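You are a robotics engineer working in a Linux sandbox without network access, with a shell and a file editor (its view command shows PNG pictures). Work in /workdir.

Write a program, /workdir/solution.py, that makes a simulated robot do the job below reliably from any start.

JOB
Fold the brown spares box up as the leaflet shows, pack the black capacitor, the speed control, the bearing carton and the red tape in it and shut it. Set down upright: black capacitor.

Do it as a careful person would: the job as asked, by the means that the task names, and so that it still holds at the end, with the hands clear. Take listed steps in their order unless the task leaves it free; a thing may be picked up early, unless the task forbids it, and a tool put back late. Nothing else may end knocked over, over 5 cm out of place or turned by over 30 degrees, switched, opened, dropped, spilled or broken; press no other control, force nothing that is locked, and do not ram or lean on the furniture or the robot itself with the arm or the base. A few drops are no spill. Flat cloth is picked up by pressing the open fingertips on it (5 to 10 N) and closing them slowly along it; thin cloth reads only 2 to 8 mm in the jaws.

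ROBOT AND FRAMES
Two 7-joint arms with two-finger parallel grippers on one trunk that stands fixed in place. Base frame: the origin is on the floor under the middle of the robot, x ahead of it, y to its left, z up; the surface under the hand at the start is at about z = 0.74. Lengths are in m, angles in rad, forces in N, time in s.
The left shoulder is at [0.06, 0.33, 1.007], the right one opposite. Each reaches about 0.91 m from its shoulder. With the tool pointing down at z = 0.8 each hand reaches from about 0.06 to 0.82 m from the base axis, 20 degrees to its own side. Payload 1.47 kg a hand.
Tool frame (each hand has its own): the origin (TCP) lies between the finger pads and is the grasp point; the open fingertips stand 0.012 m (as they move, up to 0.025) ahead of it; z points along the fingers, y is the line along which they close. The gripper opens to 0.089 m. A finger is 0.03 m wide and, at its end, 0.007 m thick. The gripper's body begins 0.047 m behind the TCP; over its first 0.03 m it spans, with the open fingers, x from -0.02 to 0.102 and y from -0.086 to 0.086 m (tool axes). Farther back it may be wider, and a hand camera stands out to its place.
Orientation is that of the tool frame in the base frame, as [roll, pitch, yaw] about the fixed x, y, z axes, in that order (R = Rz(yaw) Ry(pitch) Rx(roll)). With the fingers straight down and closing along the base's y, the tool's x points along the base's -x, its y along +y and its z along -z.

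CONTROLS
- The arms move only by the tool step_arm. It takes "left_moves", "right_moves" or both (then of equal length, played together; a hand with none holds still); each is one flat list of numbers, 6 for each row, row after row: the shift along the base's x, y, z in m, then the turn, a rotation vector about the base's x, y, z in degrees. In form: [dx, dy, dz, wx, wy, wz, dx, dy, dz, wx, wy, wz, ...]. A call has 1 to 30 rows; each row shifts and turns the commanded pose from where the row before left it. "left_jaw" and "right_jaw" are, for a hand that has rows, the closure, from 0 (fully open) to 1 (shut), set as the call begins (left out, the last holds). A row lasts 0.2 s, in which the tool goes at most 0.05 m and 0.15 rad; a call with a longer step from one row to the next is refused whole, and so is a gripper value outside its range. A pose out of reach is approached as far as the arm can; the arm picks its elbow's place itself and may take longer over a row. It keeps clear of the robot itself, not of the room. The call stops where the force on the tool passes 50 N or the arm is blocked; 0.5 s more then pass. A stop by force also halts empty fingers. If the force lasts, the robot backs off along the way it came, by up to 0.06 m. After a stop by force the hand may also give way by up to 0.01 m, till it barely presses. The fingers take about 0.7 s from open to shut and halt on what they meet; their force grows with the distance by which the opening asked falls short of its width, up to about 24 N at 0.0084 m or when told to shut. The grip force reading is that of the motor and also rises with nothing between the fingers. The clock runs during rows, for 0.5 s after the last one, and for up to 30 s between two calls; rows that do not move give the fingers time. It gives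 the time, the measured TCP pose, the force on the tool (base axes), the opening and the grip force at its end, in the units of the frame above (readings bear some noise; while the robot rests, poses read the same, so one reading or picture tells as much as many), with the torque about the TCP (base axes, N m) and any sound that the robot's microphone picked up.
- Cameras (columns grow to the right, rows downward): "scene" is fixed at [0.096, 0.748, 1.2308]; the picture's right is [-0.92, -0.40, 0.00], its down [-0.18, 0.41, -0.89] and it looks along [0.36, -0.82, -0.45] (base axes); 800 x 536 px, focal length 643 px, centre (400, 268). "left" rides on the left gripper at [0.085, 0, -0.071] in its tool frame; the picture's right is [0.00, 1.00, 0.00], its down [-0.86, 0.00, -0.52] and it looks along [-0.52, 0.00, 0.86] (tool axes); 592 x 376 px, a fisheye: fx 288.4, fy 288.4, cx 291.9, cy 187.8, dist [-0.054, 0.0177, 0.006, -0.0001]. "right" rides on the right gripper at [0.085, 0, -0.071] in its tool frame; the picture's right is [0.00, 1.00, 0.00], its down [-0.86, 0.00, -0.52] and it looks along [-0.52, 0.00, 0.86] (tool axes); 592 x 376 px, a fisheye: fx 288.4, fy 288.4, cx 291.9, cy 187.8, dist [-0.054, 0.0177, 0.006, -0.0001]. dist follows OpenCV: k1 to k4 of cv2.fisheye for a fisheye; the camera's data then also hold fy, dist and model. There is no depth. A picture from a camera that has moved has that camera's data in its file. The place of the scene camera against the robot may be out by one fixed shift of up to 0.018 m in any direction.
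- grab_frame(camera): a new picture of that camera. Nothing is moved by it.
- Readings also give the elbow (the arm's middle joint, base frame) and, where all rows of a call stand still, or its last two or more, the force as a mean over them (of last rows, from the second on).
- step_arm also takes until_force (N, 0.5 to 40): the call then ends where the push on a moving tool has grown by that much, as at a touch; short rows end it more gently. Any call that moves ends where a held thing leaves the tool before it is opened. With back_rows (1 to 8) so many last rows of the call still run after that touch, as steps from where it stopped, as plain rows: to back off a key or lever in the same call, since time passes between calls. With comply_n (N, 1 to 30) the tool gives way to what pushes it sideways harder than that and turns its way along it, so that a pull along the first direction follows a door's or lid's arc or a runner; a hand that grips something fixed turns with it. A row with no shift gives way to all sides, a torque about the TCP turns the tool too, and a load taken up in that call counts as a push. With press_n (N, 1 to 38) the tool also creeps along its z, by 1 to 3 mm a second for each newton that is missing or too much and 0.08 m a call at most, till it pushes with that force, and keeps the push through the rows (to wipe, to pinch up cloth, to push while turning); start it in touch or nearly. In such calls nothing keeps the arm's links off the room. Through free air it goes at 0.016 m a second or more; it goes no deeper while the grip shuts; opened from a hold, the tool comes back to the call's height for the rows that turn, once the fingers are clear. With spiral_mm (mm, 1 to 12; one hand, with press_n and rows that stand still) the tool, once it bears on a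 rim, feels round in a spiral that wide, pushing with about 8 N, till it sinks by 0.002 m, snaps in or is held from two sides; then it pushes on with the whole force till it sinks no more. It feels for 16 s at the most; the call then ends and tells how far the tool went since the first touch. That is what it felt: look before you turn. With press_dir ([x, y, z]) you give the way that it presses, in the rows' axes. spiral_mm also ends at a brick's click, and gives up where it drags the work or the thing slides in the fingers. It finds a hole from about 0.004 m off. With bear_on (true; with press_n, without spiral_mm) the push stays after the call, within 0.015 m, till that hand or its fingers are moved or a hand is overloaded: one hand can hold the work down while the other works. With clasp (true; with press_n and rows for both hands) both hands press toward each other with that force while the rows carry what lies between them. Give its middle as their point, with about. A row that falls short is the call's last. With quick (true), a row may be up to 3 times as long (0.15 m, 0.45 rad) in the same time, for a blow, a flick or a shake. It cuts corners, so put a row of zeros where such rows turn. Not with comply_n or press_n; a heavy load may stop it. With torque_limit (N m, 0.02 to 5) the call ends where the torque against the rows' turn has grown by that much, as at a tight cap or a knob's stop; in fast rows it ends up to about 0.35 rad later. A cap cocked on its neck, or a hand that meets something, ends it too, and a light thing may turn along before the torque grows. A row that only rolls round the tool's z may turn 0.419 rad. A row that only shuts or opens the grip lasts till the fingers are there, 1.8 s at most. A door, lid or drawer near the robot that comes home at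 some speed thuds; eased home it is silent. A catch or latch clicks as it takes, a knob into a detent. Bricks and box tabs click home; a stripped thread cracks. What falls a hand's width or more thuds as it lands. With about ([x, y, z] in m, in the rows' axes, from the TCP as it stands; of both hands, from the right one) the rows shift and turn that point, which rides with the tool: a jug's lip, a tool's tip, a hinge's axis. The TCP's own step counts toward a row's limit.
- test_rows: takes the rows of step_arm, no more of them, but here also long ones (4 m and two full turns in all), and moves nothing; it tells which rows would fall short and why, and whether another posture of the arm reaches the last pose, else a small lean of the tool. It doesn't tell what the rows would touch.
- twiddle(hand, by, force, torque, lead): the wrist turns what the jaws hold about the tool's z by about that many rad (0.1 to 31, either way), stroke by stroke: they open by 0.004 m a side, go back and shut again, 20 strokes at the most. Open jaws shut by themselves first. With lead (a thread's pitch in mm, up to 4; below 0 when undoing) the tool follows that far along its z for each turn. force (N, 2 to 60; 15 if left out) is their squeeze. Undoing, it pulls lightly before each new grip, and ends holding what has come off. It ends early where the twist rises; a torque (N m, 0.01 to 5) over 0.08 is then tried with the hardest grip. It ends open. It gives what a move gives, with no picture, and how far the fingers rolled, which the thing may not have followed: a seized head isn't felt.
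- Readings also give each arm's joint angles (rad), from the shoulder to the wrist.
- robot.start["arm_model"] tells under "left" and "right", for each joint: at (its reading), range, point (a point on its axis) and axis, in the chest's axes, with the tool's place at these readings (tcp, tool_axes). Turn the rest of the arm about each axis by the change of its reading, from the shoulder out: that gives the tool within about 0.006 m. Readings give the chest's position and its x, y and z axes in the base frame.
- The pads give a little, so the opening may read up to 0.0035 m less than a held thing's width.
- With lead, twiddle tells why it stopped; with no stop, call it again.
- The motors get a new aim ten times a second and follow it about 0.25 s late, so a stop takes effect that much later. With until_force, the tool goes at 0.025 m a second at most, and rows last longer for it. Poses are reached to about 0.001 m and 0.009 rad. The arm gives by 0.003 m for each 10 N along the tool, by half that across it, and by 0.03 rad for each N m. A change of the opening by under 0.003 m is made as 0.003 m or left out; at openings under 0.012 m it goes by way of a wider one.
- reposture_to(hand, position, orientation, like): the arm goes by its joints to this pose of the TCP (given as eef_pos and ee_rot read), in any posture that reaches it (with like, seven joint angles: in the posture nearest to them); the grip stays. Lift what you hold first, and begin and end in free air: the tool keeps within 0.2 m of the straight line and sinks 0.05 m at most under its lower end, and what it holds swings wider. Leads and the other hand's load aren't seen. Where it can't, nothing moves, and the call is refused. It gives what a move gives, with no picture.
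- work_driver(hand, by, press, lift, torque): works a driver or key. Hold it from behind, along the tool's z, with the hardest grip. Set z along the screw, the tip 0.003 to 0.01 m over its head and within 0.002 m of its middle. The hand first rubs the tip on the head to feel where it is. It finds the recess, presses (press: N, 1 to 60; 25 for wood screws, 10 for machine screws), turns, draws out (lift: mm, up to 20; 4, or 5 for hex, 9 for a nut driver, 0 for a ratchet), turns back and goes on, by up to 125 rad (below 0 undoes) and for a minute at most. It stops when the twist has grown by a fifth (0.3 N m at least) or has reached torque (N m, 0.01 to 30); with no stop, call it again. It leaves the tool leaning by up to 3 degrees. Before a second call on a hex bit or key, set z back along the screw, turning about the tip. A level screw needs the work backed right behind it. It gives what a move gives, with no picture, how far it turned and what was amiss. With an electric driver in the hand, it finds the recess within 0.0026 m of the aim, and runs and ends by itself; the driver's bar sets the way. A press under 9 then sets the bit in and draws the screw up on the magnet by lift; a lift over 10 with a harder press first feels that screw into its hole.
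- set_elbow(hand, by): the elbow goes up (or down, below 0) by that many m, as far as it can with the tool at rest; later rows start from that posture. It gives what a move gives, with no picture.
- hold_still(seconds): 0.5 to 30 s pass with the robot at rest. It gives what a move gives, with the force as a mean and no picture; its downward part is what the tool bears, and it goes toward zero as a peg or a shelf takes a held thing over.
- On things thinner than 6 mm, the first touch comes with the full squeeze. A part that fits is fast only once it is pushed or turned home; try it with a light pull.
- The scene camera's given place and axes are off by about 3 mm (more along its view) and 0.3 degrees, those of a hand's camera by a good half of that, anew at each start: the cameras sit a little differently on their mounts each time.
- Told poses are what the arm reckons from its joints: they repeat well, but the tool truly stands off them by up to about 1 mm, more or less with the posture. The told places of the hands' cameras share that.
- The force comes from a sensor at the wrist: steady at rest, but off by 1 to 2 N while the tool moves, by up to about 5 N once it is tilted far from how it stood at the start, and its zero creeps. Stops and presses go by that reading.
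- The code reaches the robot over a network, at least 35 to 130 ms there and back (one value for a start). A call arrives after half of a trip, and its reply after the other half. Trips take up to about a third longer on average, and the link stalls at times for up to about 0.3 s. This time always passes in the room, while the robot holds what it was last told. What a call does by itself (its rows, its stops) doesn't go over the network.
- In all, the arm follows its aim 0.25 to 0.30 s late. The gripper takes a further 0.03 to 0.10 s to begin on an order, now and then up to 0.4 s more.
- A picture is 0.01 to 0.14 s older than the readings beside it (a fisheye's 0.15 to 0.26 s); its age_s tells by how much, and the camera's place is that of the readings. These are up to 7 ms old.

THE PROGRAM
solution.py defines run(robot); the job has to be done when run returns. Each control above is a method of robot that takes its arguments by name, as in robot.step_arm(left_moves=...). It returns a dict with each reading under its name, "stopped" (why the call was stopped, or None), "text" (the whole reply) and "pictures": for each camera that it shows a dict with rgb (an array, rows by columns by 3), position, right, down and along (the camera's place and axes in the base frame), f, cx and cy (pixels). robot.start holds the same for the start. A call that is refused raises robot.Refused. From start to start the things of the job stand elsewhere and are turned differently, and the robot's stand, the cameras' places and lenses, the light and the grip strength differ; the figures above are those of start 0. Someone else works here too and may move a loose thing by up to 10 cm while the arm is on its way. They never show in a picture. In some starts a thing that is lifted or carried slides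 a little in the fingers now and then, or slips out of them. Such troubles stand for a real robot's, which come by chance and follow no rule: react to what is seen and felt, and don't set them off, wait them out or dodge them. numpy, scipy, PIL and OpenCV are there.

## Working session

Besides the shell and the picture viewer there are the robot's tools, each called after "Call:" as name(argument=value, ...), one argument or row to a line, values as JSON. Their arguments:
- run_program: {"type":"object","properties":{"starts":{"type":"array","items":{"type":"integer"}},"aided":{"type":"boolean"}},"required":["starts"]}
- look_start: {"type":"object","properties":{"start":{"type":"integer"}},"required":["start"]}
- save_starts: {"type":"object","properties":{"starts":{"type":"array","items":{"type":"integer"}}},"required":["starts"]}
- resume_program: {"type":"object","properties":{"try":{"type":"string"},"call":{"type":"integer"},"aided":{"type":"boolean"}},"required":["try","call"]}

Start 0 reads:
clock: 0.0
left_eef_pos: [0.4544, 0.088, 1.0443]
left_ee_rot: [-3.141, 0.0, 3.142]
left_contact_force: [0.0, 0.0, 0.0]
left_ft_torque: [0.0, 0.0, 0.0]
left_opening: 0.0887
left_finger_force: 0.1
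left_joint angles: [0.494, -0.056, 0.056, 1.881, 0.003, 1.316, -2.594]
left_elbow: [0.09, 0.311, 1.302]
right_eef_pos: [0.3825, -0.2603, 1.0827]
right_ee_rot: [3.14, 0.002, 3.141]
right_contact_force: [0.0, 0.0, 0.0]
right_ft_torque: [0.0, 0.0, 0.0]
right_opening: 0.0887
right_finger_force: 0.1
right_joint angles: [1.031, -0.641, -0.576, 2.166, -0.332, 1.534, -2.578]
right_elbow: [0.0129, -0.4639, 1.2679]
chest position: [0.0, 0.0001, 1.0071]
chest axes: [[1.0, 0.0004, 0.0], [-0.0004, 1.0, 0.0], [0.0, 0.0, 1.0]]
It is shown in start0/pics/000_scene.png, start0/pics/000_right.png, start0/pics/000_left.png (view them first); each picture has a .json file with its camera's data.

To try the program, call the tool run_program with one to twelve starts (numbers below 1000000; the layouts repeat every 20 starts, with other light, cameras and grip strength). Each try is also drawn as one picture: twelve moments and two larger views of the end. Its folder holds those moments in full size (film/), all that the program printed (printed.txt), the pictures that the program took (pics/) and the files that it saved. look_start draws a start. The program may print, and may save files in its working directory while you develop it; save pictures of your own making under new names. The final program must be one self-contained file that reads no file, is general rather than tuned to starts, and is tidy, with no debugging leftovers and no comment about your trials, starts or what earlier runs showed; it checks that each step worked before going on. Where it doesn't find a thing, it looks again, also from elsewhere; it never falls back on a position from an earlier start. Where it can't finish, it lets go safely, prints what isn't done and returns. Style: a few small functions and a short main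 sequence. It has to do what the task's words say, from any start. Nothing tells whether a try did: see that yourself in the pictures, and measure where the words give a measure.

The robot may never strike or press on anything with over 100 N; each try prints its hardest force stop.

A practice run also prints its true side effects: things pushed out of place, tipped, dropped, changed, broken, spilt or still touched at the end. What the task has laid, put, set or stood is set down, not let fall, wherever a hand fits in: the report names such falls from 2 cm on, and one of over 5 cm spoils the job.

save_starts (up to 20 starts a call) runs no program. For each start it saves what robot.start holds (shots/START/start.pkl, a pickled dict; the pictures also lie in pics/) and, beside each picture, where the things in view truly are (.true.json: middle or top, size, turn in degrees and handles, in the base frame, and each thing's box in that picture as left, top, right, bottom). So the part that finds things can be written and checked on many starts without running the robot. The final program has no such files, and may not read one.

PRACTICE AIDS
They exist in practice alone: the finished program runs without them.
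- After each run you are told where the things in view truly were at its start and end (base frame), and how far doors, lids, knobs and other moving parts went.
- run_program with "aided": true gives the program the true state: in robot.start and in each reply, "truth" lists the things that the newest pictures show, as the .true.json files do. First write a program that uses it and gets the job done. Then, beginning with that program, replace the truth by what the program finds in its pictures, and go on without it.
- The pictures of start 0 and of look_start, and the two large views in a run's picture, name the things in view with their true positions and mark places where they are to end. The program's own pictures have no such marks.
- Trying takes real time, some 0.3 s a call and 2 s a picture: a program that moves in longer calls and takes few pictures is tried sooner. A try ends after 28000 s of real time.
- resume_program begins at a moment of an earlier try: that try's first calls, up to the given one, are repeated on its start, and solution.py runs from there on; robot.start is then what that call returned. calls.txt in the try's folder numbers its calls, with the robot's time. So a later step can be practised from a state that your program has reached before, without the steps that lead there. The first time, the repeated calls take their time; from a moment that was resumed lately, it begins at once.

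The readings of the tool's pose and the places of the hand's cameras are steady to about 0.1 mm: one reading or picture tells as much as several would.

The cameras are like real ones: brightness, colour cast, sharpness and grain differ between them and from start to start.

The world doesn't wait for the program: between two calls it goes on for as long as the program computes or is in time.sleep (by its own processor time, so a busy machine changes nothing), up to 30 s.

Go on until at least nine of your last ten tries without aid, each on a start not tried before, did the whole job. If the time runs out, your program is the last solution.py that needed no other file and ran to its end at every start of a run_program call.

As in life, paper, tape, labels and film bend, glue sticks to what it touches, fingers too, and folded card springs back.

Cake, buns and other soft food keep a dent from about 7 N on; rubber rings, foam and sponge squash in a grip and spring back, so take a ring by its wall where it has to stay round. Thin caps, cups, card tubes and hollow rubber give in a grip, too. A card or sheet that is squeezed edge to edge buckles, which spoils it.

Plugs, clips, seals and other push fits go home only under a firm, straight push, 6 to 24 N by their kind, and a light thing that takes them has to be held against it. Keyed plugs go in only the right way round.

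```bash
cd /workdir; ls -laR . | head -50; cat start0/pics/*.json; nproc; free -g
```

```text
.:
total 16
drwxr-xr-x  4 agent agent 4096 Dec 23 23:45 .
drwxr-xr-x 22 root  root  4096 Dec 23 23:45 ..
drwxr-xr-x  2 agent agent 4096 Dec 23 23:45 pics
drwxr-xr-x  3 agent agent 4096 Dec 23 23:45 start0

./pics:
total 8
drwxr-xr-x 2 agent agent 4096 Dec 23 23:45 .
drwxr-xr-x 4 agent agent 4096 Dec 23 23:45 ..

./start0:
total 12
drwxr-xr-x 3 agent agent 4096 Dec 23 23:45 .
drwxr-xr-x 4 agent agent 4096 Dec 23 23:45 ..
drwxr-xr-x 2 agent agent 4096 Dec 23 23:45 pics

./start0/pics:
total 1256
drwxr-xr-x 2 agent agent   4096 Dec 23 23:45 .
drwxr-xr-x 3 agent agent   4096 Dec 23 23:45 ..
-rw-r--r-- 1 agent agent    266 Jan  1  1970 000_left.json
-rw-r--r-- 1 agent agent 307365 Jan  1  1970 000_left.png
-rw-r--r-- 1 agent agent    271 Jan  1  1970 000_right.json
-rw-r--r-- 1 agent agent 311390 Jan  1  1970 000_right.png
-rw-r--r-- 1 agent agent    197 Jan  1  1970 000_scene.json
-rw-r--r-- 1 agent agent 635604 Jan  1  1970 000_scene.png
{"position": [0.3689, 0.0872, 1.1151], "right": [-0.0003, 1.0, 0.0004], "down": [0.857, -0.0, 0.5153], "along": [0.5153, 0.0005, -0.857], "f": 288.4, "cx": 291.9, "cy": 187.8, "fy": 288.4, "dist": [-0.054, 0.0177, 0.006, -0.0001], "model": "fisheye", "age_s": 0.193}{"position": [0.2974, -0.2608, 1.154], "right": [-0.0002, 1.0, 0.0017], "down": [0.8562, -0.0007, 0.5167], "along": [0.5167, 0.0016, -0.8562], "f": 288.4, "cx": 291.9, "cy": 187.8, "fy": 288.4, "dist": [-0.054, 0.0177, 0.006, -0.0001], "model": "fisheye", "age_s": 0.185}{"position": [0.096, 0.748, 1.2308], "right": [-0.9161, -0.4009, 0.0], "down": [-0.1799, 0.4111, -0.8937], "along": [0.3583, -0.8187, -0.4487], "f": 642.6, "cx": 400.0, "cy": 268.0, "age_s": 0.045}2
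               total        used        free      shared  buff/cache   available
Mem:               3           0           3           0           0           3
Swap:              0           0           0
```

View /workdir/start0/pics/000_scene.png

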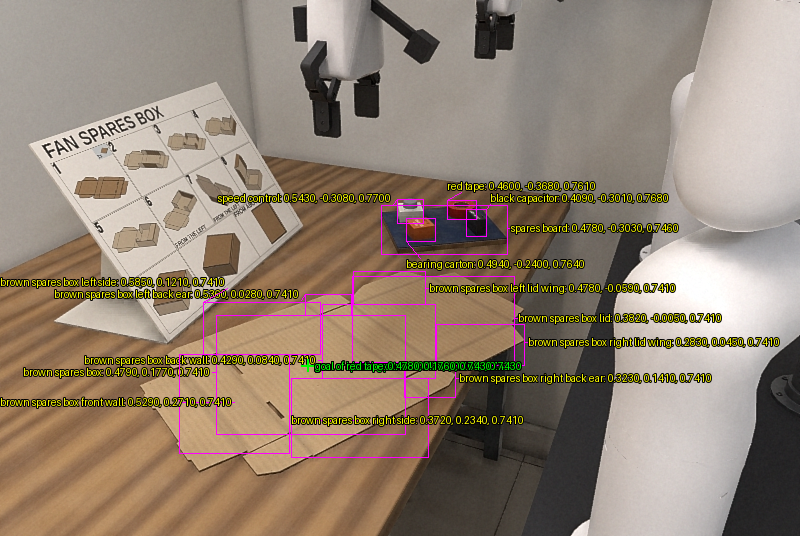

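View /workdir/start0/pics/000_right.png

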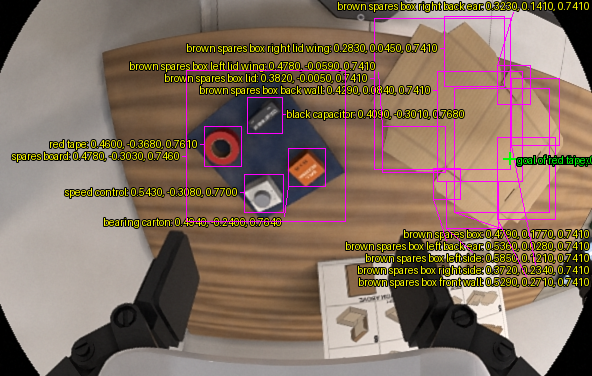

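View /workdir/start0/pics/000_left.png

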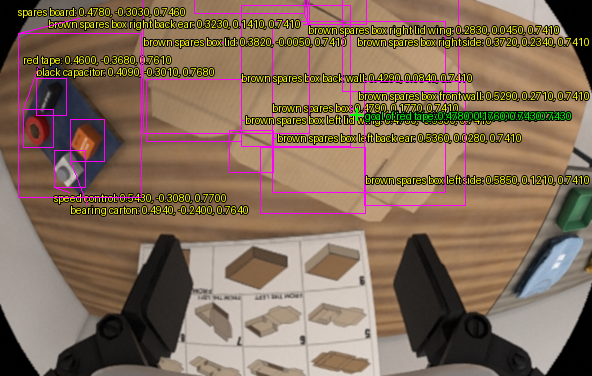

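Call:
save_starts(
  starts=[0,1,2,3,4,5,6,7,8,9,10,11,12,13,14,15,16,17,18,19],
)

```text
shots/0: start.pkl, pics/000_scene.true.json, pics/000_right.true.json, pics/000_left.true.json
shots/1: start.pkl, pics/000_scene.true.json, pics/000_right.true.json, pics/000_left.true.json
shots/2: start.pkl, pics/000_scene.true.json, pics/000_right.true.json, pics/000_left.true.json
shots/3: start.pkl, pics/000_scene.true.json, pics/000_right.true.json, pics/000_left.true.json
shots/4: start.pkl, pics/000_scene.true.json, pics/000_right.true.json, pics/000_left.true.json
shots/5: start.pkl, pics/000_scene.true.json, pics/000_right.true.json, pics/000_left.true.json
shots/6: start.pkl, pics/000_scene.true.json, pics/000_right.true.json, pics/000_left.true.json
shots/7: start.pkl, pics/000_scene.true.json, pics/000_right.true.json, pics/000_left.true.json
shots/8: start.pkl, pics/000_scene.true.json, pics/000_right.true.json, pics/000_left.true.json
shots/9: start.pkl, pics/000_scene.true.json, pics/000_right.true.json, pics/000_left.true.json
shots/10: start.pkl, pics/000_scene.true.json, pics/000_right.true.json, pics/000_left.true.json
shots/11: start.pkl, pics/000_scene.true.json, pics/000_right.true.json, pics/000_left.true.json
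shots/12: start.pkl, pics/000_scene.true.json, pics/000_right.true.json, pics/000_left.true.json
shots/13: start.pkl, pics/000_scene.true.json, pics/000_right.true.json, pics/000_left.true.json
shots/14: start.pkl, pics/000_scene.true.json, pics/000_right.true.json, pics/000_left.true.json
shots/15: start.pkl, pics/000_scene.true.json, pics/000_right.true.json, pics/000_left.true.json
shots/16: start.pkl, pics/000_scene.true.json, pics/000_right.true.json, pics/000_left.true.json
shots/17: start.pkl, pics/000_scene.true.json, pics/000_right.true.json, pics/000_left.true.json
shots/18: start.pkl, pics/000_scene.true.json, pics/000_right.true.json, pics/000_left.true.json
shots/19: start.pkl, pics/000_scene.true.json, pics/000_right.true.json, pics/000_left.true.json
```

```bash
cd /workdir; ls -R shots/0; cat shots/0/pics/000_scene.true.json; python3 -c "
import pickle
d=pickle.load(open('shots/0/start.pkl','rb'))
for k,v in d.items():
    if k=='pictures': print({a:{x:(y if x!='rgb' else y.shape) for x,y in b.items()} for a,b in v.items()})
    else: print(k,v)
"; python3 -V; pip list 2>/dev/null
```

```text
shots/0:
pics
start.pkl

shots/0/pics:
000_left.json
000_left.png
000_left.true.json
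000_right.json
000_right.png
000_right.true.json
000_scene.json
000_scene.png
000_scene.true.json
{"time_s": 0.0, "things": [{"name": "brown spares box", "centre": [0.479, 0.177, 0.741], "size": [0.193, 0.163, 0.003], "yaw": 152.0, "tilt": 0, "foot_top_z": [0.74, 0.743], "box": [216, 315, 405, 434]}, {"name": "black capacitor", "centre": [0.409, -0.301, 0.768], "size": [0.047, 0.02, 0.032], "yaw": -50.0, "tilt": 0, "foot_top_z": [0.752, 0.784], "box": [466, 209, 486, 236]}, {"name": "brown spares box inside", "top": [0.478, 0.176, 0.743], "size": [0.166, 0.126], "yaw": 152.0}, {"name": "speed control", "centre": [0.543, -0.308, 0.77], "size": [0.045, 0.045, 0.036], "yaw": -61.0, "tilt": 0, "foot_top_z": [0.752, 0.788], "box": [397, 199, 423, 223]}, {"name": "bearing carton", "centre": [0.494, -0.24, 0.764], "size": [0.04, 0.04, 0.025], "yaw": -47.0, "tilt": 0, "foot_top_z": [0.752, 0.777], "box": [406, 218, 435, 241]}, {"name": "red tape", "centre": [0.46, -0.368, 0.761], "size": [0.054, 0.054, 0.019], "yaw": -55.0, "tilt": 0, "foot_top_z": [0.752, 0.771], "box": [447, 200, 476, 219]}, {"name": "brown spares box back wall", "centre": [0.429, 0.084, 0.741], "moves": "turns", "axis": [-0.88, 0.47, 0.0], "pivot": [0.44, 0.105, 0.741], "now": -0.0, "shut_open": [90.0, 0.0], "box": [322, 304, 435, 378]}, {"name": "brown spares box left back ear", "centre": [0.536, 0.028, 0.741], "handles": [[0.517, 0.014, 0.741]], "moves": "turns", "axis": [-0.88, 0.47, 0.0], "pivot": [0.549, 0.051, 0.741], "now": 0.0, "shut_open": [90.0, 0.0], "box": [305, 294, 351, 315]}, {"name": "brown spares box lid", "centre": [0.382, -0.005, 0.741], "moves": "turns", "axis": [-0.88, 0.47, 0.0], "pivot": [0.418, 0.063, 0.741], "now": -0.0, "shut_open": [90.0, 0.0], "box": [352, 276, 514, 362]}, {"name":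 "brown spares box left side", "centre": [0.585, 0.121, 0.741], "moves": "turns", "axis": [-0.47, -0.88, 0.0], "pivot": [0.564, 0.132, 0.741], "now": 0.0, "shut_open": [90.0, 0.0], "box": [203, 302, 320, 354]}, {"name": "brown spares box right back ear", "centre": [0.323, 0.141, 0.741], "handles": [[0.317, 0.121, 0.741]], "moves": "turns", "axis": [-0.88, 0.47, 0.0], "pivot": [0.335, 0.165, 0.741], "now": 0.0, "shut_open": [90.0, 0.0], "box": [404, 363, 455, 397]}, {"name": "brown spares box left lid wing", "centre": [0.478, -0.059, 0.741], "handles": [[0.485, -0.075, 0.741]], "moves": "turns", "axis": [-0.47, -0.88, 0.0], "pivot": [0.463, -0.048, 0.741], "now": 0.0, "shut_open": [90.0, 0.0], "box": [353, 271, 425, 304]}, {"name": "brown spares box right side", "centre": [0.372, 0.234, 0.741], "moves": "turns", "axis": [0.47, 0.88, 0.0], "pivot": [0.394, 0.223, 0.741], "now": 0.0, "shut_open": [90.0, 0.0], "box": [291, 378, 428, 457]}, {"name": "brown spares box right lid wing", "centre": [0.283, 0.045, 0.741], "handles": [[0.266, 0.041, 0.741]], "moves": "turns", "axis": [0.47, 0.88, 0.0], "pivot": [0.301, 0.039, 0.741], "now": 0.0, "shut_open": [90.0, 0.0], "box": [436, 324, 524, 365]}, {"name": "spares board", "centre": [0.478, -0.303, 0.746], "size": [0.17, 0.2, 0.012], "yaw": -55.0, "tilt": 0, "foot_top_z": [0.74, 0.752], "box": [381, 205, 507, 254]}, {"name": "brown spares box front wall", "centre": [0.529, 0.271, 0.741], "moves": "turns", "axis": [0.88, -0.47, 0.0], "pivot": [0.517, 0.249, 0.741], "now": -0.0, "shut_open": [90.0, 0.0], "box": [179, 354, 289, 453]}]}stopped None
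text clock: 0.0
left_eef_pos: [0.4544, 0.088, 1.0443]
left_ee_rot: [-3.141, 0.0, 3.142]
left_contact_force: [0.0, 0.0, 0.0]
left_ft_torque: [0.0, 0.0, 0.0]
left_opening: 0.0887
left_finger_force: 0.1
left_joint angles: [0.494, -0.056, 0.056, 1.881, 0.003, 1.316, -2.594]
left_elbow: [0.09, 0.311, 1.302]
right_eef_pos: [0.3825, -0.2603, 1.0827]
right_ee_rot: [3.14, 0.002, 3.141]
right_contact_force: [0.0, 0.0, 0.0]
right_ft_torque: [0.0, 0.0, 0.0]
right_opening: 0.0887
right_finger_force: 0.1
right_joint angles: [1.031, -0.641, -0.576, 2.166, -0.332, 1.534, -2.578]
right_elbow: [0.0129, -0.4639, 1.2679]
chest position: [0.0, 0.0001, 1.0071]
chest axes: [[1.0, 0.0004, 0.0], [-0.0004, 1.0, 0.0], [0.0, 0.0, 1.0]]
clock 0.0
left_eef_pos [0.4544, 0.088, 1.0443]
left_ee_rot [-3.141, 0.0, 3.142]
left_contact_force [0.0, 0.0, 0.0]
left_ft_torque [0.0, 0.0, 0.0]
left_opening 0.0887
left_finger_force 0.1
left_joint angles [0.494, -0.056, 0.056, 1.881, 0.003, 1.316, -2.594]
left_elbow [0.09, 0.311, 1.302]
right_eef_pos [0.3825, -0.2603, 1.0827]
right_ee_rot [3.14, 0.002, 3.141]
right_contact_force [0.0, 0.0, 0.0]
right_ft_torque [0.0, 0.0, 0.0]
right_opening 0.0887
right_finger_force 0.1
right_joint angles [1.031, -0.641, -0.576, 2.166, -0.332, 1.534, -2.578]
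right_elbow [0.0129, -0.4639, 1.2679]
chest position [0.0, 0.0001, 1.0071]
chest axes [[1.0, 0.0004, 0.0], [-0.0004, 1.0, 0.0], [0.0, 0.0, 1.0]]
{'scene': {'position': array([0.096 , 0.748 , 1.2308]), 'right': array([-0.9161, -0.4009,  0.    ]), 'down': array([-0.1799,  0.4111, -0.8937]), 'along': array([ 0.3583, -0.8187, -0.4487]), 'f': 642.6, 'cx': 400.0, 'cy': 268.0, 'age_s': 0.045, 'rgb': (536, 800, 3)}, 'right': {'position': array([ 0.2974, -0.2608,  1.154 ]), 'right': array([-2.0e-04,  1.0e+00,  1.7e-03]), 'down': array([ 8.562e-01, -7.000e-04,  5.167e-01]), 'along': array([ 0.5167,  0.0016, -0.8562]), 'f': 288.4, 'cx': 291.9, 'cy': 187.8, 'fy': 288.4, 'dist': array([-0.054 ,  0.0177,  0.006 , -0.0001]), 'model': 'fisheye', 'age_s': 0.185, 'rgb': (376, 592, 3)}, 'left': {'position': array([0.3689, 0.0872, 1.1151]), 'right': array([-3.e-04,  1.e+00,  4.e-04]), 'down': array([ 0.857 , -0.    ,  0.5153]), 'along': array([ 5.153e-01,  5.000e-04, -8.570e-01]), 'f': 288.4, 'cx': 291.9, 'cy': 187.8, 'fy': 288.4, 'dist': array([-0.054 ,  0.0177,  0.006 , -0.0001]), 'model': 'fisheye', 'age_s': 0.193, 'rgb': (376, 592, 3)}}
arm_model {'left': {'at': [0.49393, -0.05655, 0.05533, 1.88199, 0.00332, 1.31598, -2.59304], 'range': [[-3.05433, 3.05433], [-2.02458, 2.05949], [-3.05433, 3.05433], [-0.05236, 3.15905], [-3.05433, 3.05433], [-1.65806, 3.10669], [-3.05433, 3.05433]], 'point': [[0.06, 0.33, 0.0], [0.06, 0.33, 0.0], [0.0454, 0.3378, 0.2925], [0.0901, 0.3105, 0.2955], [0.3895, 0.1273, 0.2842], [0.3895, 0.1273, 0.2842], [0.4544, 0.0877, 0.1872]], 'axis': [[0.0, 0.0, -1.0], [0.4741, 0.8805, 0.0], [0.0497, -0.0268, -0.9984], [0.5219, 0.853, 0.0031], [-0.8259, 0.5044, 0.252], [0.5212, 0.8534, -0.0001], [0.0, 0.0001, 1.0]], 'slides': [False, False, False, False, False, False, False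], 'tcp': [0.4544, 0.0877, 0.0374], 'tool_axes': [[-1.0, -0.0004, 0.0], [-0.0004, 1.0, -0.0001], [0.0, -0.0001, -1.0]]}, 'right': {'at': [1.03201, -0.63966, -0.57596, 2.1656, -0.33126, 1.53414, -2.57803], 'range': [[-3.05433, 3.05433], [-2.02458, 2.05949], [-3.05433, 3.05433], [-0.05236, 3.15905], [-3.05433, 3.05433], [-1.65806, 3.10669], [-3.05433, 3.05433]], 'point': [[0.06, -0.33, 0.0], [0.06, -0.33, 0.0], [-0.0297, -0.4801, 0.2351], [0.0129, -0.4645, 0.2614], [0.3179, -0.3015, 0.3226], [0.3179, -0.3015, 0.3226], [0.3822, -0.2608, 0.2257]], 'axis': [[0.0, 0.0, 1.0], [-0.8584, 0.513, 0.0], [-0.3063, -0.5124, 0.8023], [-0.4958, 0.8053, 0.3251], [0.8447, 0.5341, -0.0349], [-0.5344, 0.8452, 0.0], [0.0014, 0.0009, -1.0]], 'slides': [False, False, False, False, False, False, False], 'tcp': [0.3824, -0.2606, 0.076], 'tool_axes': [[-1.0, -0.0002, -0.0014], [-0.0002, 1.0, 0.0009], [0.0014, 0.0009, -1.0]]}}
Python 3.13.15
```

View /workdir/shots/0/pics/000_scene.png

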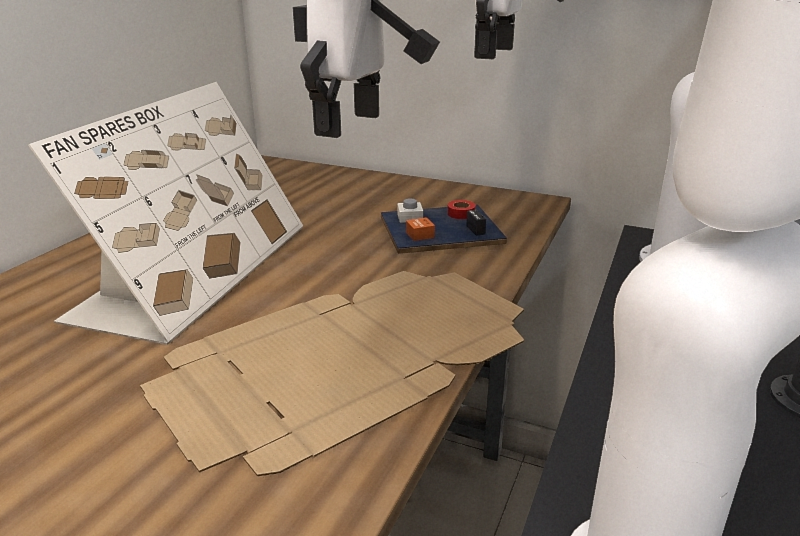

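```bash
cd /workdir; mkdir -p v; python3 -c "
import cv2,json,numpy as np
for part in (0,1):
    ims=[cv2.resize(cv2.imread(f'shots/{i}/pics/000_scene.png'),(640,429)) for i in range(part*10,part*10+10)]
    for i,m in enumerate(ims): cv2.putText(m,str(part*10+i),(10,30),0,1,(0,0,255),2)
    ims+= [ims[0]*0]*2
    cv2.imwrite(f'v/m{part}.png',np.vstack([np.hstack(ims[r*3:r*3+3]) for r in range(4)]))
import pickle
for i in range(20):
    T={}
    for c in ('scene','left','right'):
        for t in json.load(open(f'shots/{i}/pics/000_{c}.true.json'))['things']: T[t['name']]=t
    d=pickle.load(open(f'shots/{i}/start.pkl','rb'))
    print(i,d['left_eef_pos'],d['right_eef_pos'],d['chest position'],d['pictures']['scene']['position'])
    for n,t in T.items():
        if 'size' in t: print('   ',n,t.get('centre',t.get('top')),t['size'],t['yaw'],t.get('foot_top_z'))
"
```

```text
0 [0.4544, 0.088, 1.0443] [0.3825, -0.2603, 1.0827] [0.0, 0.0001, 1.0071] [0.096  0.748  1.2308]
    brown spares box [0.479, 0.177, 0.741] [0.193, 0.163, 0.003] 152.0 [0.74, 0.743]
    black capacitor [0.409, -0.301, 0.768] [0.047, 0.02, 0.032] -50.0 [0.752, 0.784]
    brown spares box inside [0.478, 0.176, 0.743] [0.166, 0.126] 152.0 None
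    speed control [0.543, -0.308, 0.77] [0.045, 0.045, 0.036] -61.0 [0.752, 0.788]
    bearing carton [0.494, -0.24, 0.764] [0.04, 0.04, 0.025] -47.0 [0.752, 0.777]
    red tape [0.46, -0.368, 0.761] [0.054, 0.054, 0.019] -55.0 [0.752, 0.771]
    spares board [0.478, -0.303, 0.746] [0.17, 0.2, 0.012] -55.0 [0.74, 0.752]
1 [0.4233, 0.189, 1.0774] [0.4273, -0.1792, 1.0231] [0.0002, -0.0001, 1.0069] [0.1732 0.8141 1.2314]
    brown spares box [0.524, 0.255, 0.741] [0.193, 0.163, 0.003] -167.0 [0.74, 0.743]
    black capacitor [0.584, -0.19, 0.768] [0.047, 0.02, 0.032] -121.0 [0.752, 0.784]
    brown spares box inside [0.525, 0.253, 0.743] [0.166, 0.126] -167.0 None
    speed control [0.621, -0.319, 0.77] [0.045, 0.045, 0.036] -132.0 [0.752, 0.788]
    bearing carton [0.67, -0.251, 0.764] [0.04, 0.04, 0.025] -118.0 [0.752, 0.777]
    red tape [0.538, -0.26, 0.761] [0.054, 0.054, 0.019] -126.0 [0.752, 0.771]
    spares board [0.605, -0.256, 0.746] [0.17, 0.2, 0.012] -126.0 [0.74, 0.752]
2 [0.4568, 0.073, 1.0007] [0.4984, -0.4383, 0.9854] [-0.0001, 0.0002, 1.007] [0.3508 1.1184 1.1666]
    brown spares box [0.598, 0.137, 0.741] [0.193, 0.163, 0.003] 153.0 [0.74, 0.743]
    black capacitor [0.52, -0.281, 0.768] [0.047, 0.02, 0.032] -58.0 [0.752, 0.784]
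    brown spares box inside [0.597, 0.136, 0.743] [0.166, 0.126] 153.0 None
    speed control [0.652, -0.307, 0.77] [0.045, 0.045, 0.036] -69.0 [0.752, 0.788]
    bearing carton [0.613, -0.233, 0.764] [0.04, 0.04, 0.025] -55.0 [0.752, 0.777]
    red tape [0.561, -0.354, 0.761] [0.054, 0.054, 0.019] -63.0 [0.752, 0.771]
    spares board [0.588, -0.293, 0.746] [0.17, 0.2, 0.012] -63.0 [0.74, 0.752]
3 [0.4465, 0.1208, 1.0213] [0.3789, -0.2658, 1.0825] [-0.0, 0.0001, 1.0069] [0.4399 0.7935 1.1138]
    brown spares box [0.589, 0.152, 0.741] [0.193, 0.163, 0.003] 166.0 [0.74, 0.743]
    black capacitor [0.624, -0.295, 0.768] [0.047, 0.02, 0.032] -155.0 [0.752, 0.784]
    brown spares box inside [0.588, 0.15, 0.743] [0.166, 0.126] 166.0 None
    speed control [0.58, -0.422, 0.77] [0.045, 0.045, 0.036] -166.0 [0.752, 0.788]
    bearing carton [0.659, -0.394, 0.764] [0.04, 0.04, 0.025] -152.0 [0.752, 0.777]
    red tape [0.546, -0.326, 0.761] [0.054, 0.054, 0.019] -160.0 [0.752, 0.771]
4 [0.442, 0.2666, 0.9911] [0.4435, -0.1316, 1.0094] [0.0001, -0.0, 1.0069] [-0.0807  0.7451  1.1996]
    brown spares box [0.637, 0.304, 0.741] [0.193, 0.163, 0.003] -10.0 [0.74, 0.743]
    black capacitor [0.605, -0.087, 0.768] [0.047, 0.02, 0.032] -112.0 [0.752, 0.784]
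    brown spares box inside [0.638, 0.306, 0.743] [0.166, 0.126] -10.0 None
    speed control [0.661, -0.209, 0.77] [0.045, 0.045, 0.036] -123.0 [0.752, 0.788]
    bearing carton [0.699, -0.134, 0.764] [0.04, 0.04, 0.025] -109.0 [0.752, 0.777]
    red tape [0.57, -0.163, 0.761] [0.054, 0.054, 0.019] -117.0 [0.752, 0.771]
    spares board [0.635, -0.149, 0.746] [0.17, 0.2, 0.012] -117.0 [0.74, 0.752]
5 [0.3757, 0.1114, 1.0763] [0.4474, -0.3165, 1.024] [0.0001, 0.0001, 1.0069] [0.1113 0.7756 1.226 ]
    brown spares box [0.473, 0.209, 0.741] [0.193, 0.163, 0.003] 164.0 [0.74, 0.743]
    black capacitor [0.57, -0.35, 0.768] [0.047, 0.02, 0.032] -30.0 [0.752, 0.784]
    brown spares box inside [0.473, 0.207, 0.743] [0.166, 0.126] 164.0 None
    speed control [0.699, -0.313, 0.77] [0.045, 0.045, 0.036] -41.0 [0.752, 0.788]
    bearing carton [0.631, -0.264, 0.764] [0.04, 0.04, 0.025] -27.0 [0.752, 0.777]
    red tape [0.64, -0.396, 0.761] [0.054, 0.054, 0.019] -35.0 [0.752, 0.771]
    spares board [0.636, -0.329, 0.746] [0.17, 0.2, 0.012] -35.0 [0.74, 0.752]
6 [0.4817, 0.0904, 1.0294] [0.4942, -0.3454, 0.9794] [0.0001, -0.0001, 1.0071] [0.0822 0.7139 1.0887]
    brown spares box [0.601, 0.2, 0.741] [0.193, 0.163, 0.003] -156.0 [0.74, 0.743]
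    black capacitor [0.569, -0.375, 0.768] [0.047, 0.02, 0.032] -13.0 [0.752, 0.784]
    brown spares box inside [0.601, 0.198, 0.743] [0.166, 0.126] -156.0 None
    speed control [0.681, -0.302, 0.77] [0.045, 0.045, 0.036] -24.0 [0.752, 0.788]
    bearing carton [0.602, -0.275, 0.764] [0.04, 0.04, 0.025] -10.0 [0.752, 0.777]
    red tape [0.65, -0.398, 0.761] [0.054, 0.054, 0.019] -18.0 [0.752, 0.771]
    spares board [0.626, -0.336, 0.746] [0.17, 0.2, 0.012] -18.0 [0.74, 0.752]
7 [0.4401, 0.1424, 0.9926] [0.5058, -0.1966, 0.9866] [-0.0001, -0.0001, 1.007] [-0.0529  0.8001  1.1556]
    brown spares box [0.52, 0.246, 0.741] [0.193, 0.163, 0.003] -4.0 [0.74, 0.743]
    black capacitor [0.687, -0.162, 0.768] [0.047, 0.02, 0.032] -180.0 [0.752, 0.784]
    brown spares box inside [0.52, 0.248, 0.743] [0.166, 0.126] -4.0 None
    speed control [0.595, -0.26, 0.77] [0.045, 0.045, 0.036] 169.0 [0.752, 0.788]
    bearing carton [0.679, -0.267, 0.764] [0.04, 0.04, 0.025] -177.0 [0.752, 0.777]
    red tape [0.603, -0.158, 0.761] [0.054, 0.054, 0.019] 175.0 [0.752, 0.771]
    spares board [0.641, -0.213, 0.746] [0.17, 0.2, 0.012] 175.0 [0.74, 0.752]
8 [0.4467, 0.1221, 0.9831] [0.3787, -0.2659, 1.0806] [0.0001, 0.0, 1.0071] [0.0891 0.7827 1.2273]
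    brown spares box [0.464, 0.246, 0.741] [0.193, 0.163, 0.003] 167.0 [0.74, 0.743]
    black capacitor [0.499, -0.335, 0.768] [0.047, 0.02, 0.032] 128.0 [0.752, 0.784]
    brown spares box inside [0.464, 0.244, 0.743] [0.166, 0.126] 167.0 None
    speed control [0.365, -0.321, 0.77] [0.045, 0.045, 0.036] 117.0 [0.752, 0.788]
    bearing carton [0.411, -0.392, 0.764] [0.04, 0.04, 0.025] 131.0 [0.752, 0.777]
    red tape [0.451, -0.266, 0.761] [0.054, 0.054, 0.019] 123.0 [0.752, 0.771]
9 [0.4284, 0.1738, 1.0798] [0.4445, -0.2668, 0.9927] [-0.0, -0.0001, 1.0068] [0.5379 0.8912 1.1247]
    brown spares box [0.487, 0.237, 0.741] [0.193, 0.163, 0.003] -169.0 [0.74, 0.743]
    black capacitor [0.529, -0.232, 0.768] [0.047, 0.02, 0.032] 149.0 [0.752, 0.784]
    brown spares box inside [0.488, 0.236, 0.743] [0.166, 0.126] -169.0 None
    speed control [0.4, -0.268, 0.77] [0.045, 0.045, 0.036] 138.0 [0.752, 0.788]
    bearing carton [0.468, -0.317, 0.764] [0.04, 0.04, 0.025] 152.0 [0.752, 0.777]
    red tape [0.46, -0.185, 0.761] [0.054, 0.054, 0.019] 144.0 [0.752, 0.771]
    spares board [0.463, -0.252, 0.746] [0.17, 0.2, 0.012] 144.0 [0.74, 0.752]
10 [0.4232, 0.1876, 1.0265] [0.3747, -0.113, 1.0705] [-0.0001, -0.0001, 1.0072] [0.2539 0.9069 1.2096]
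    brown spares box [0.601, 0.348, 0.741] [0.193, 0.163, 0.003] -175.0 [0.74, 0.743]
    black capacitor [0.508, -0.204, 0.768] [0.047, 0.02, 0.032] -46.0 [0.752, 0.784]
    brown spares box inside [0.601, 0.346, 0.743] [0.166, 0.126] -175.0 None
    speed control [0.642, -0.204, 0.77] [0.045, 0.045, 0.036] -57.0 [0.752, 0.788]
    bearing carton [0.59, -0.139, 0.764] [0.04, 0.04, 0.025] -43.0 [0.752, 0.777]
    red tape [0.562, -0.268, 0.761] [0.054, 0.054, 0.019] -51.0 [0.752, 0.771]
    spares board [0.577, -0.203, 0.746] [0.17, 0.2, 0.012] -51.0 [0.74, 0.752]
11 [0.4498, 0.1094, 1.0557] [0.5069, -0.3405, 0.9947] [0.0, -0.0001, 1.007] [0.0293 1.0643 1.3027]
    brown spares box [0.555, 0.196, 0.741] [0.193, 0.163, 0.003] -171.0 [0.74, 0.743]
    black capacitor [0.724, -0.333, 0.768] [0.047, 0.02, 0.032] 83.0 [0.752, 0.784]
    brown spares box inside [0.555, 0.194, 0.743] [0.166, 0.126] -171.0 None
    speed control [0.639, -0.229, 0.77] [0.045, 0.045, 0.036] 72.0 [0.752, 0.788]
    bearing carton [0.621, -0.311, 0.764] [0.04, 0.04, 0.025] 86.0 [0.752, 0.777]
    red tape [0.739, -0.25, 0.761] [0.054, 0.054, 0.019] 78.0 [0.752, 0.771]
    spares board [0.679, -0.28, 0.746] [0.17, 0.2, 0.012] 78.0 [0.74, 0.752]
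12 [0.4539, 0.0893, 0.9911] [0.4185, -0.1971, 1.0729] [-0.0, 0.0001, 1.007] [0.1085 1.0888 1.3382]
    brown spares box [0.526, 0.193, 0.741] [0.193, 0.163, 0.003] -163.0 [0.74, 0.743]
    black capacitor [0.437, -0.291, 0.768] [0.047, 0.02, 0.032] -8.0 [0.752, 0.784]
    brown spares box inside [0.527, 0.191, 0.743] [0.166, 0.126] -163.0 None
    speed control [0.542, -0.207, 0.77] [0.045, 0.045, 0.036] -19.0 [0.752, 0.788]
    bearing carton [0.46, -0.189, 0.764] [0.04, 0.04, 0.025] -5.0 [0.752, 0.777]
    red tape [0.52, -0.307, 0.761] [0.054, 0.054, 0.019] -13.0 [0.752, 0.771]
    spares board [0.49, -0.247, 0.746] [0.17, 0.2, 0.012] -13.0 [0.74, 0.752]
13 [0.4451, 0.1271, 1.0401] [0.4151, -0.2047, 1.014] [0.0, 0.0, 1.0068] [0.0561 0.8073 1.2152]
    brown spares box [0.539, 0.297, 0.741] [0.193, 0.163, 0.003] 173.0 [0.74, 0.743]
    black capacitor [0.599, -0.314, 0.768] [0.047, 0.02, 0.032] 26.0 [0.752, 0.784]
    brown spares box inside [0.539, 0.295, 0.743] [0.166, 0.126] 173.0 None
    speed control [0.641, -0.186, 0.77] [0.045, 0.045, 0.036] 15.0 [0.752, 0.788]
    bearing carton [0.562, -0.215, 0.764] [0.04, 0.04, 0.025] 29.0 [0.752, 0.777]
    red tape [0.676, -0.281, 0.761] [0.054, 0.054, 0.019] 21.0 [0.752, 0.771]
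    spares board [0.619, -0.247, 0.746] [0.17, 0.2, 0.012] 21.0 [0.74, 0.752]
14 [0.4436, 0.131, 1.0383] [0.4242, -0.2918, 1.0169] [-0.0001, -0.0, 1.0071] [0.0048 0.7345 1.2175]
    brown spares box [0.367, 0.205, 0.741] [0.193, 0.163, 0.003] 174.0 [0.74, 0.743]
    black capacitor [0.504, -0.224, 0.768] [0.047, 0.02, 0.032] -159.0 [0.752, 0.784]
    brown spares box inside [0.367, 0.203, 0.743] [0.166, 0.126] 174.0 None
    speed control [0.452, -0.348, 0.77] [0.045, 0.045, 0.036] -170.0 [0.752, 0.788]
    bearing carton [0.533, -0.325, 0.764] [0.04, 0.04, 0.025] -156.0 [0.752, 0.777]
    red tape [0.424, -0.25, 0.761] [0.054, 0.054, 0.019] -164.0 [0.752, 0.771]
    spares board [0.479, -0.288, 0.746] [0.17, 0.2, 0.012] -164.0 [0.74, 0.752]
    box leaflet [0.726, 0.054, 0.873] [0.42, 0.193, 0.265] -89.0 [0.74, 1.005]
15 [0.4532, 0.0942, 0.9879] [0.4054, -0.2788, 1.0736] [-0.0001, -0.0002, 1.0072] [0.1804 1.3198 1.1952]
    brown spares box [0.467, 0.227, 0.741] [0.193, 0.163, 0.003] -16.0 [0.74, 0.743]
    black capacitor [0.458, -0.218, 0.768] [0.047, 0.02, 0.032] -157.0 [0.752, 0.784]
    brown spares box inside [0.467, 0.229, 0.743] [0.166, 0.126] -16.0 None
    speed control [0.411, -0.344, 0.77] [0.045, 0.045, 0.036] -168.0 [0.752, 0.788]
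    bearing carton [0.49, -0.317, 0.764] [0.04, 0.04, 0.025] -154.0 [0.752, 0.777]
    red tape [0.379, -0.247, 0.761] [0.054, 0.054, 0.019] -162.0 [0.752, 0.771]
    spares board [0.435, -0.283, 0.746] [0.17, 0.2, 0.012] -162.0 [0.74, 0.752]
16 [0.4438, 0.1313, 1.0241] [0.3871, -0.254, 1.0609] [0.0, -0.0001, 1.0069] [0.0581 0.8269 1.2067]
    brown spares box [0.416, 0.212, 0.741] [0.193, 0.163, 0.003] 173.0 [0.74, 0.743]
    black capacitor [0.362, -0.212, 0.768] [0.047, 0.02, 0.032] -80.0 [0.752, 0.784]
    brown spares box inside [0.416, 0.21, 0.743] [0.166, 0.126] 173.0 None
    speed control [0.473, -0.288, 0.77] [0.045, 0.045, 0.036] -91.0 [0.752, 0.788]
    bearing carton [0.467, -0.204, 0.764] [0.04, 0.04, 0.025] -77.0 [0.752, 0.777]
    red tape [0.372, -0.296, 0.761] [0.054, 0.054, 0.019] -85.0 [0.752, 0.771]
    spares board [0.42, -0.25, 0.746] [0.17, 0.2, 0.012] -85.0 [0.74, 0.752]
17 [0.4327, 0.1634, 1.0078] [0.4275, -0.1765, 1.0233] [-0.0, 0.0001, 1.007] [-0.1163  0.7446  1.0989]
    brown spares box [0.621, 0.338, 0.741] [0.193, 0.163, 0.003] 164.0 [0.74, 0.743]
    black capacitor [0.649, -0.209, 0.768] [0.047, 0.02, 0.032] 158.0 [0.752, 0.784]
    brown spares box inside [0.621, 0.337, 0.743] [0.166, 0.126] 164.0 None
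    speed control [0.526, -0.263, 0.77] [0.045, 0.045, 0.036] 147.0 [0.752, 0.788]
    bearing carton [0.601, -0.302, 0.764] [0.04, 0.04, 0.025] 161.0 [0.752, 0.777]
    red tape [0.573, -0.173, 0.761] [0.054, 0.054, 0.019] 153.0 [0.752, 0.771]
    spares board [0.587, -0.238, 0.746] [0.17, 0.2, 0.012] 153.0 [0.74, 0.752]
18 [0.4395, 0.1445, 0.9996] [0.4324, -0.1642, 1.0029] [0.0, -0.0001, 1.0069] [0.1374 1.2036 1.2533]
    brown spares box [0.608, 0.299, 0.741] [0.193, 0.163, 0.003] 142.0 [0.74, 0.743]
    black capacitor [0.64, -0.281, 0.768] [0.047, 0.02, 0.032] 102.0 [0.752, 0.784]
    brown spares box inside [0.607, 0.298, 0.743] [0.166, 0.126] 142.0 None
    speed control [0.526, -0.21, 0.77] [0.045, 0.045, 0.036] 91.0 [0.752, 0.788]
    bearing carton [0.535, -0.293, 0.764] [0.04, 0.04, 0.025] 105.0 [0.752, 0.777]
    red tape [0.627, -0.198, 0.761] [0.054, 0.054, 0.019] 97.0 [0.752, 0.771]
    spares board [0.58, -0.246, 0.746] [0.17, 0.2, 0.012] 97.0 [0.74, 0.752]
19 [0.4625, 0.0187, 1.0313] [0.4051, -0.3618, 1.0697] [0.0, 0.0, 1.007] [0.1994 0.7824 1.1459]
    brown spares box [0.429, 0.166, 0.741] [0.193, 0.163, 0.003] 162.0 [0.74, 0.743]
    black capacitor [0.412, -0.35, 0.768] [0.047, 0.02, 0.032] -3.0 [0.752, 0.784]
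    brown spares box inside [0.429, 0.165, 0.743] [0.166, 0.126] 162.0 None
    speed control [0.511, -0.258, 0.77] [0.045, 0.045, 0.036] -14.0 [0.752, 0.788]
    bearing carton [0.427, -0.246, 0.764] [0.04, 0.04, 0.025] 0.0 [0.752, 0.777]
    red tape [0.496, -0.359, 0.761] [0.054, 0.054, 0.019] -8.0 [0.752, 0.771]
    spares board [0.462, -0.301, 0.746] [0.17, 0.2, 0.012] -8.0 [0.74, 0.752]
```

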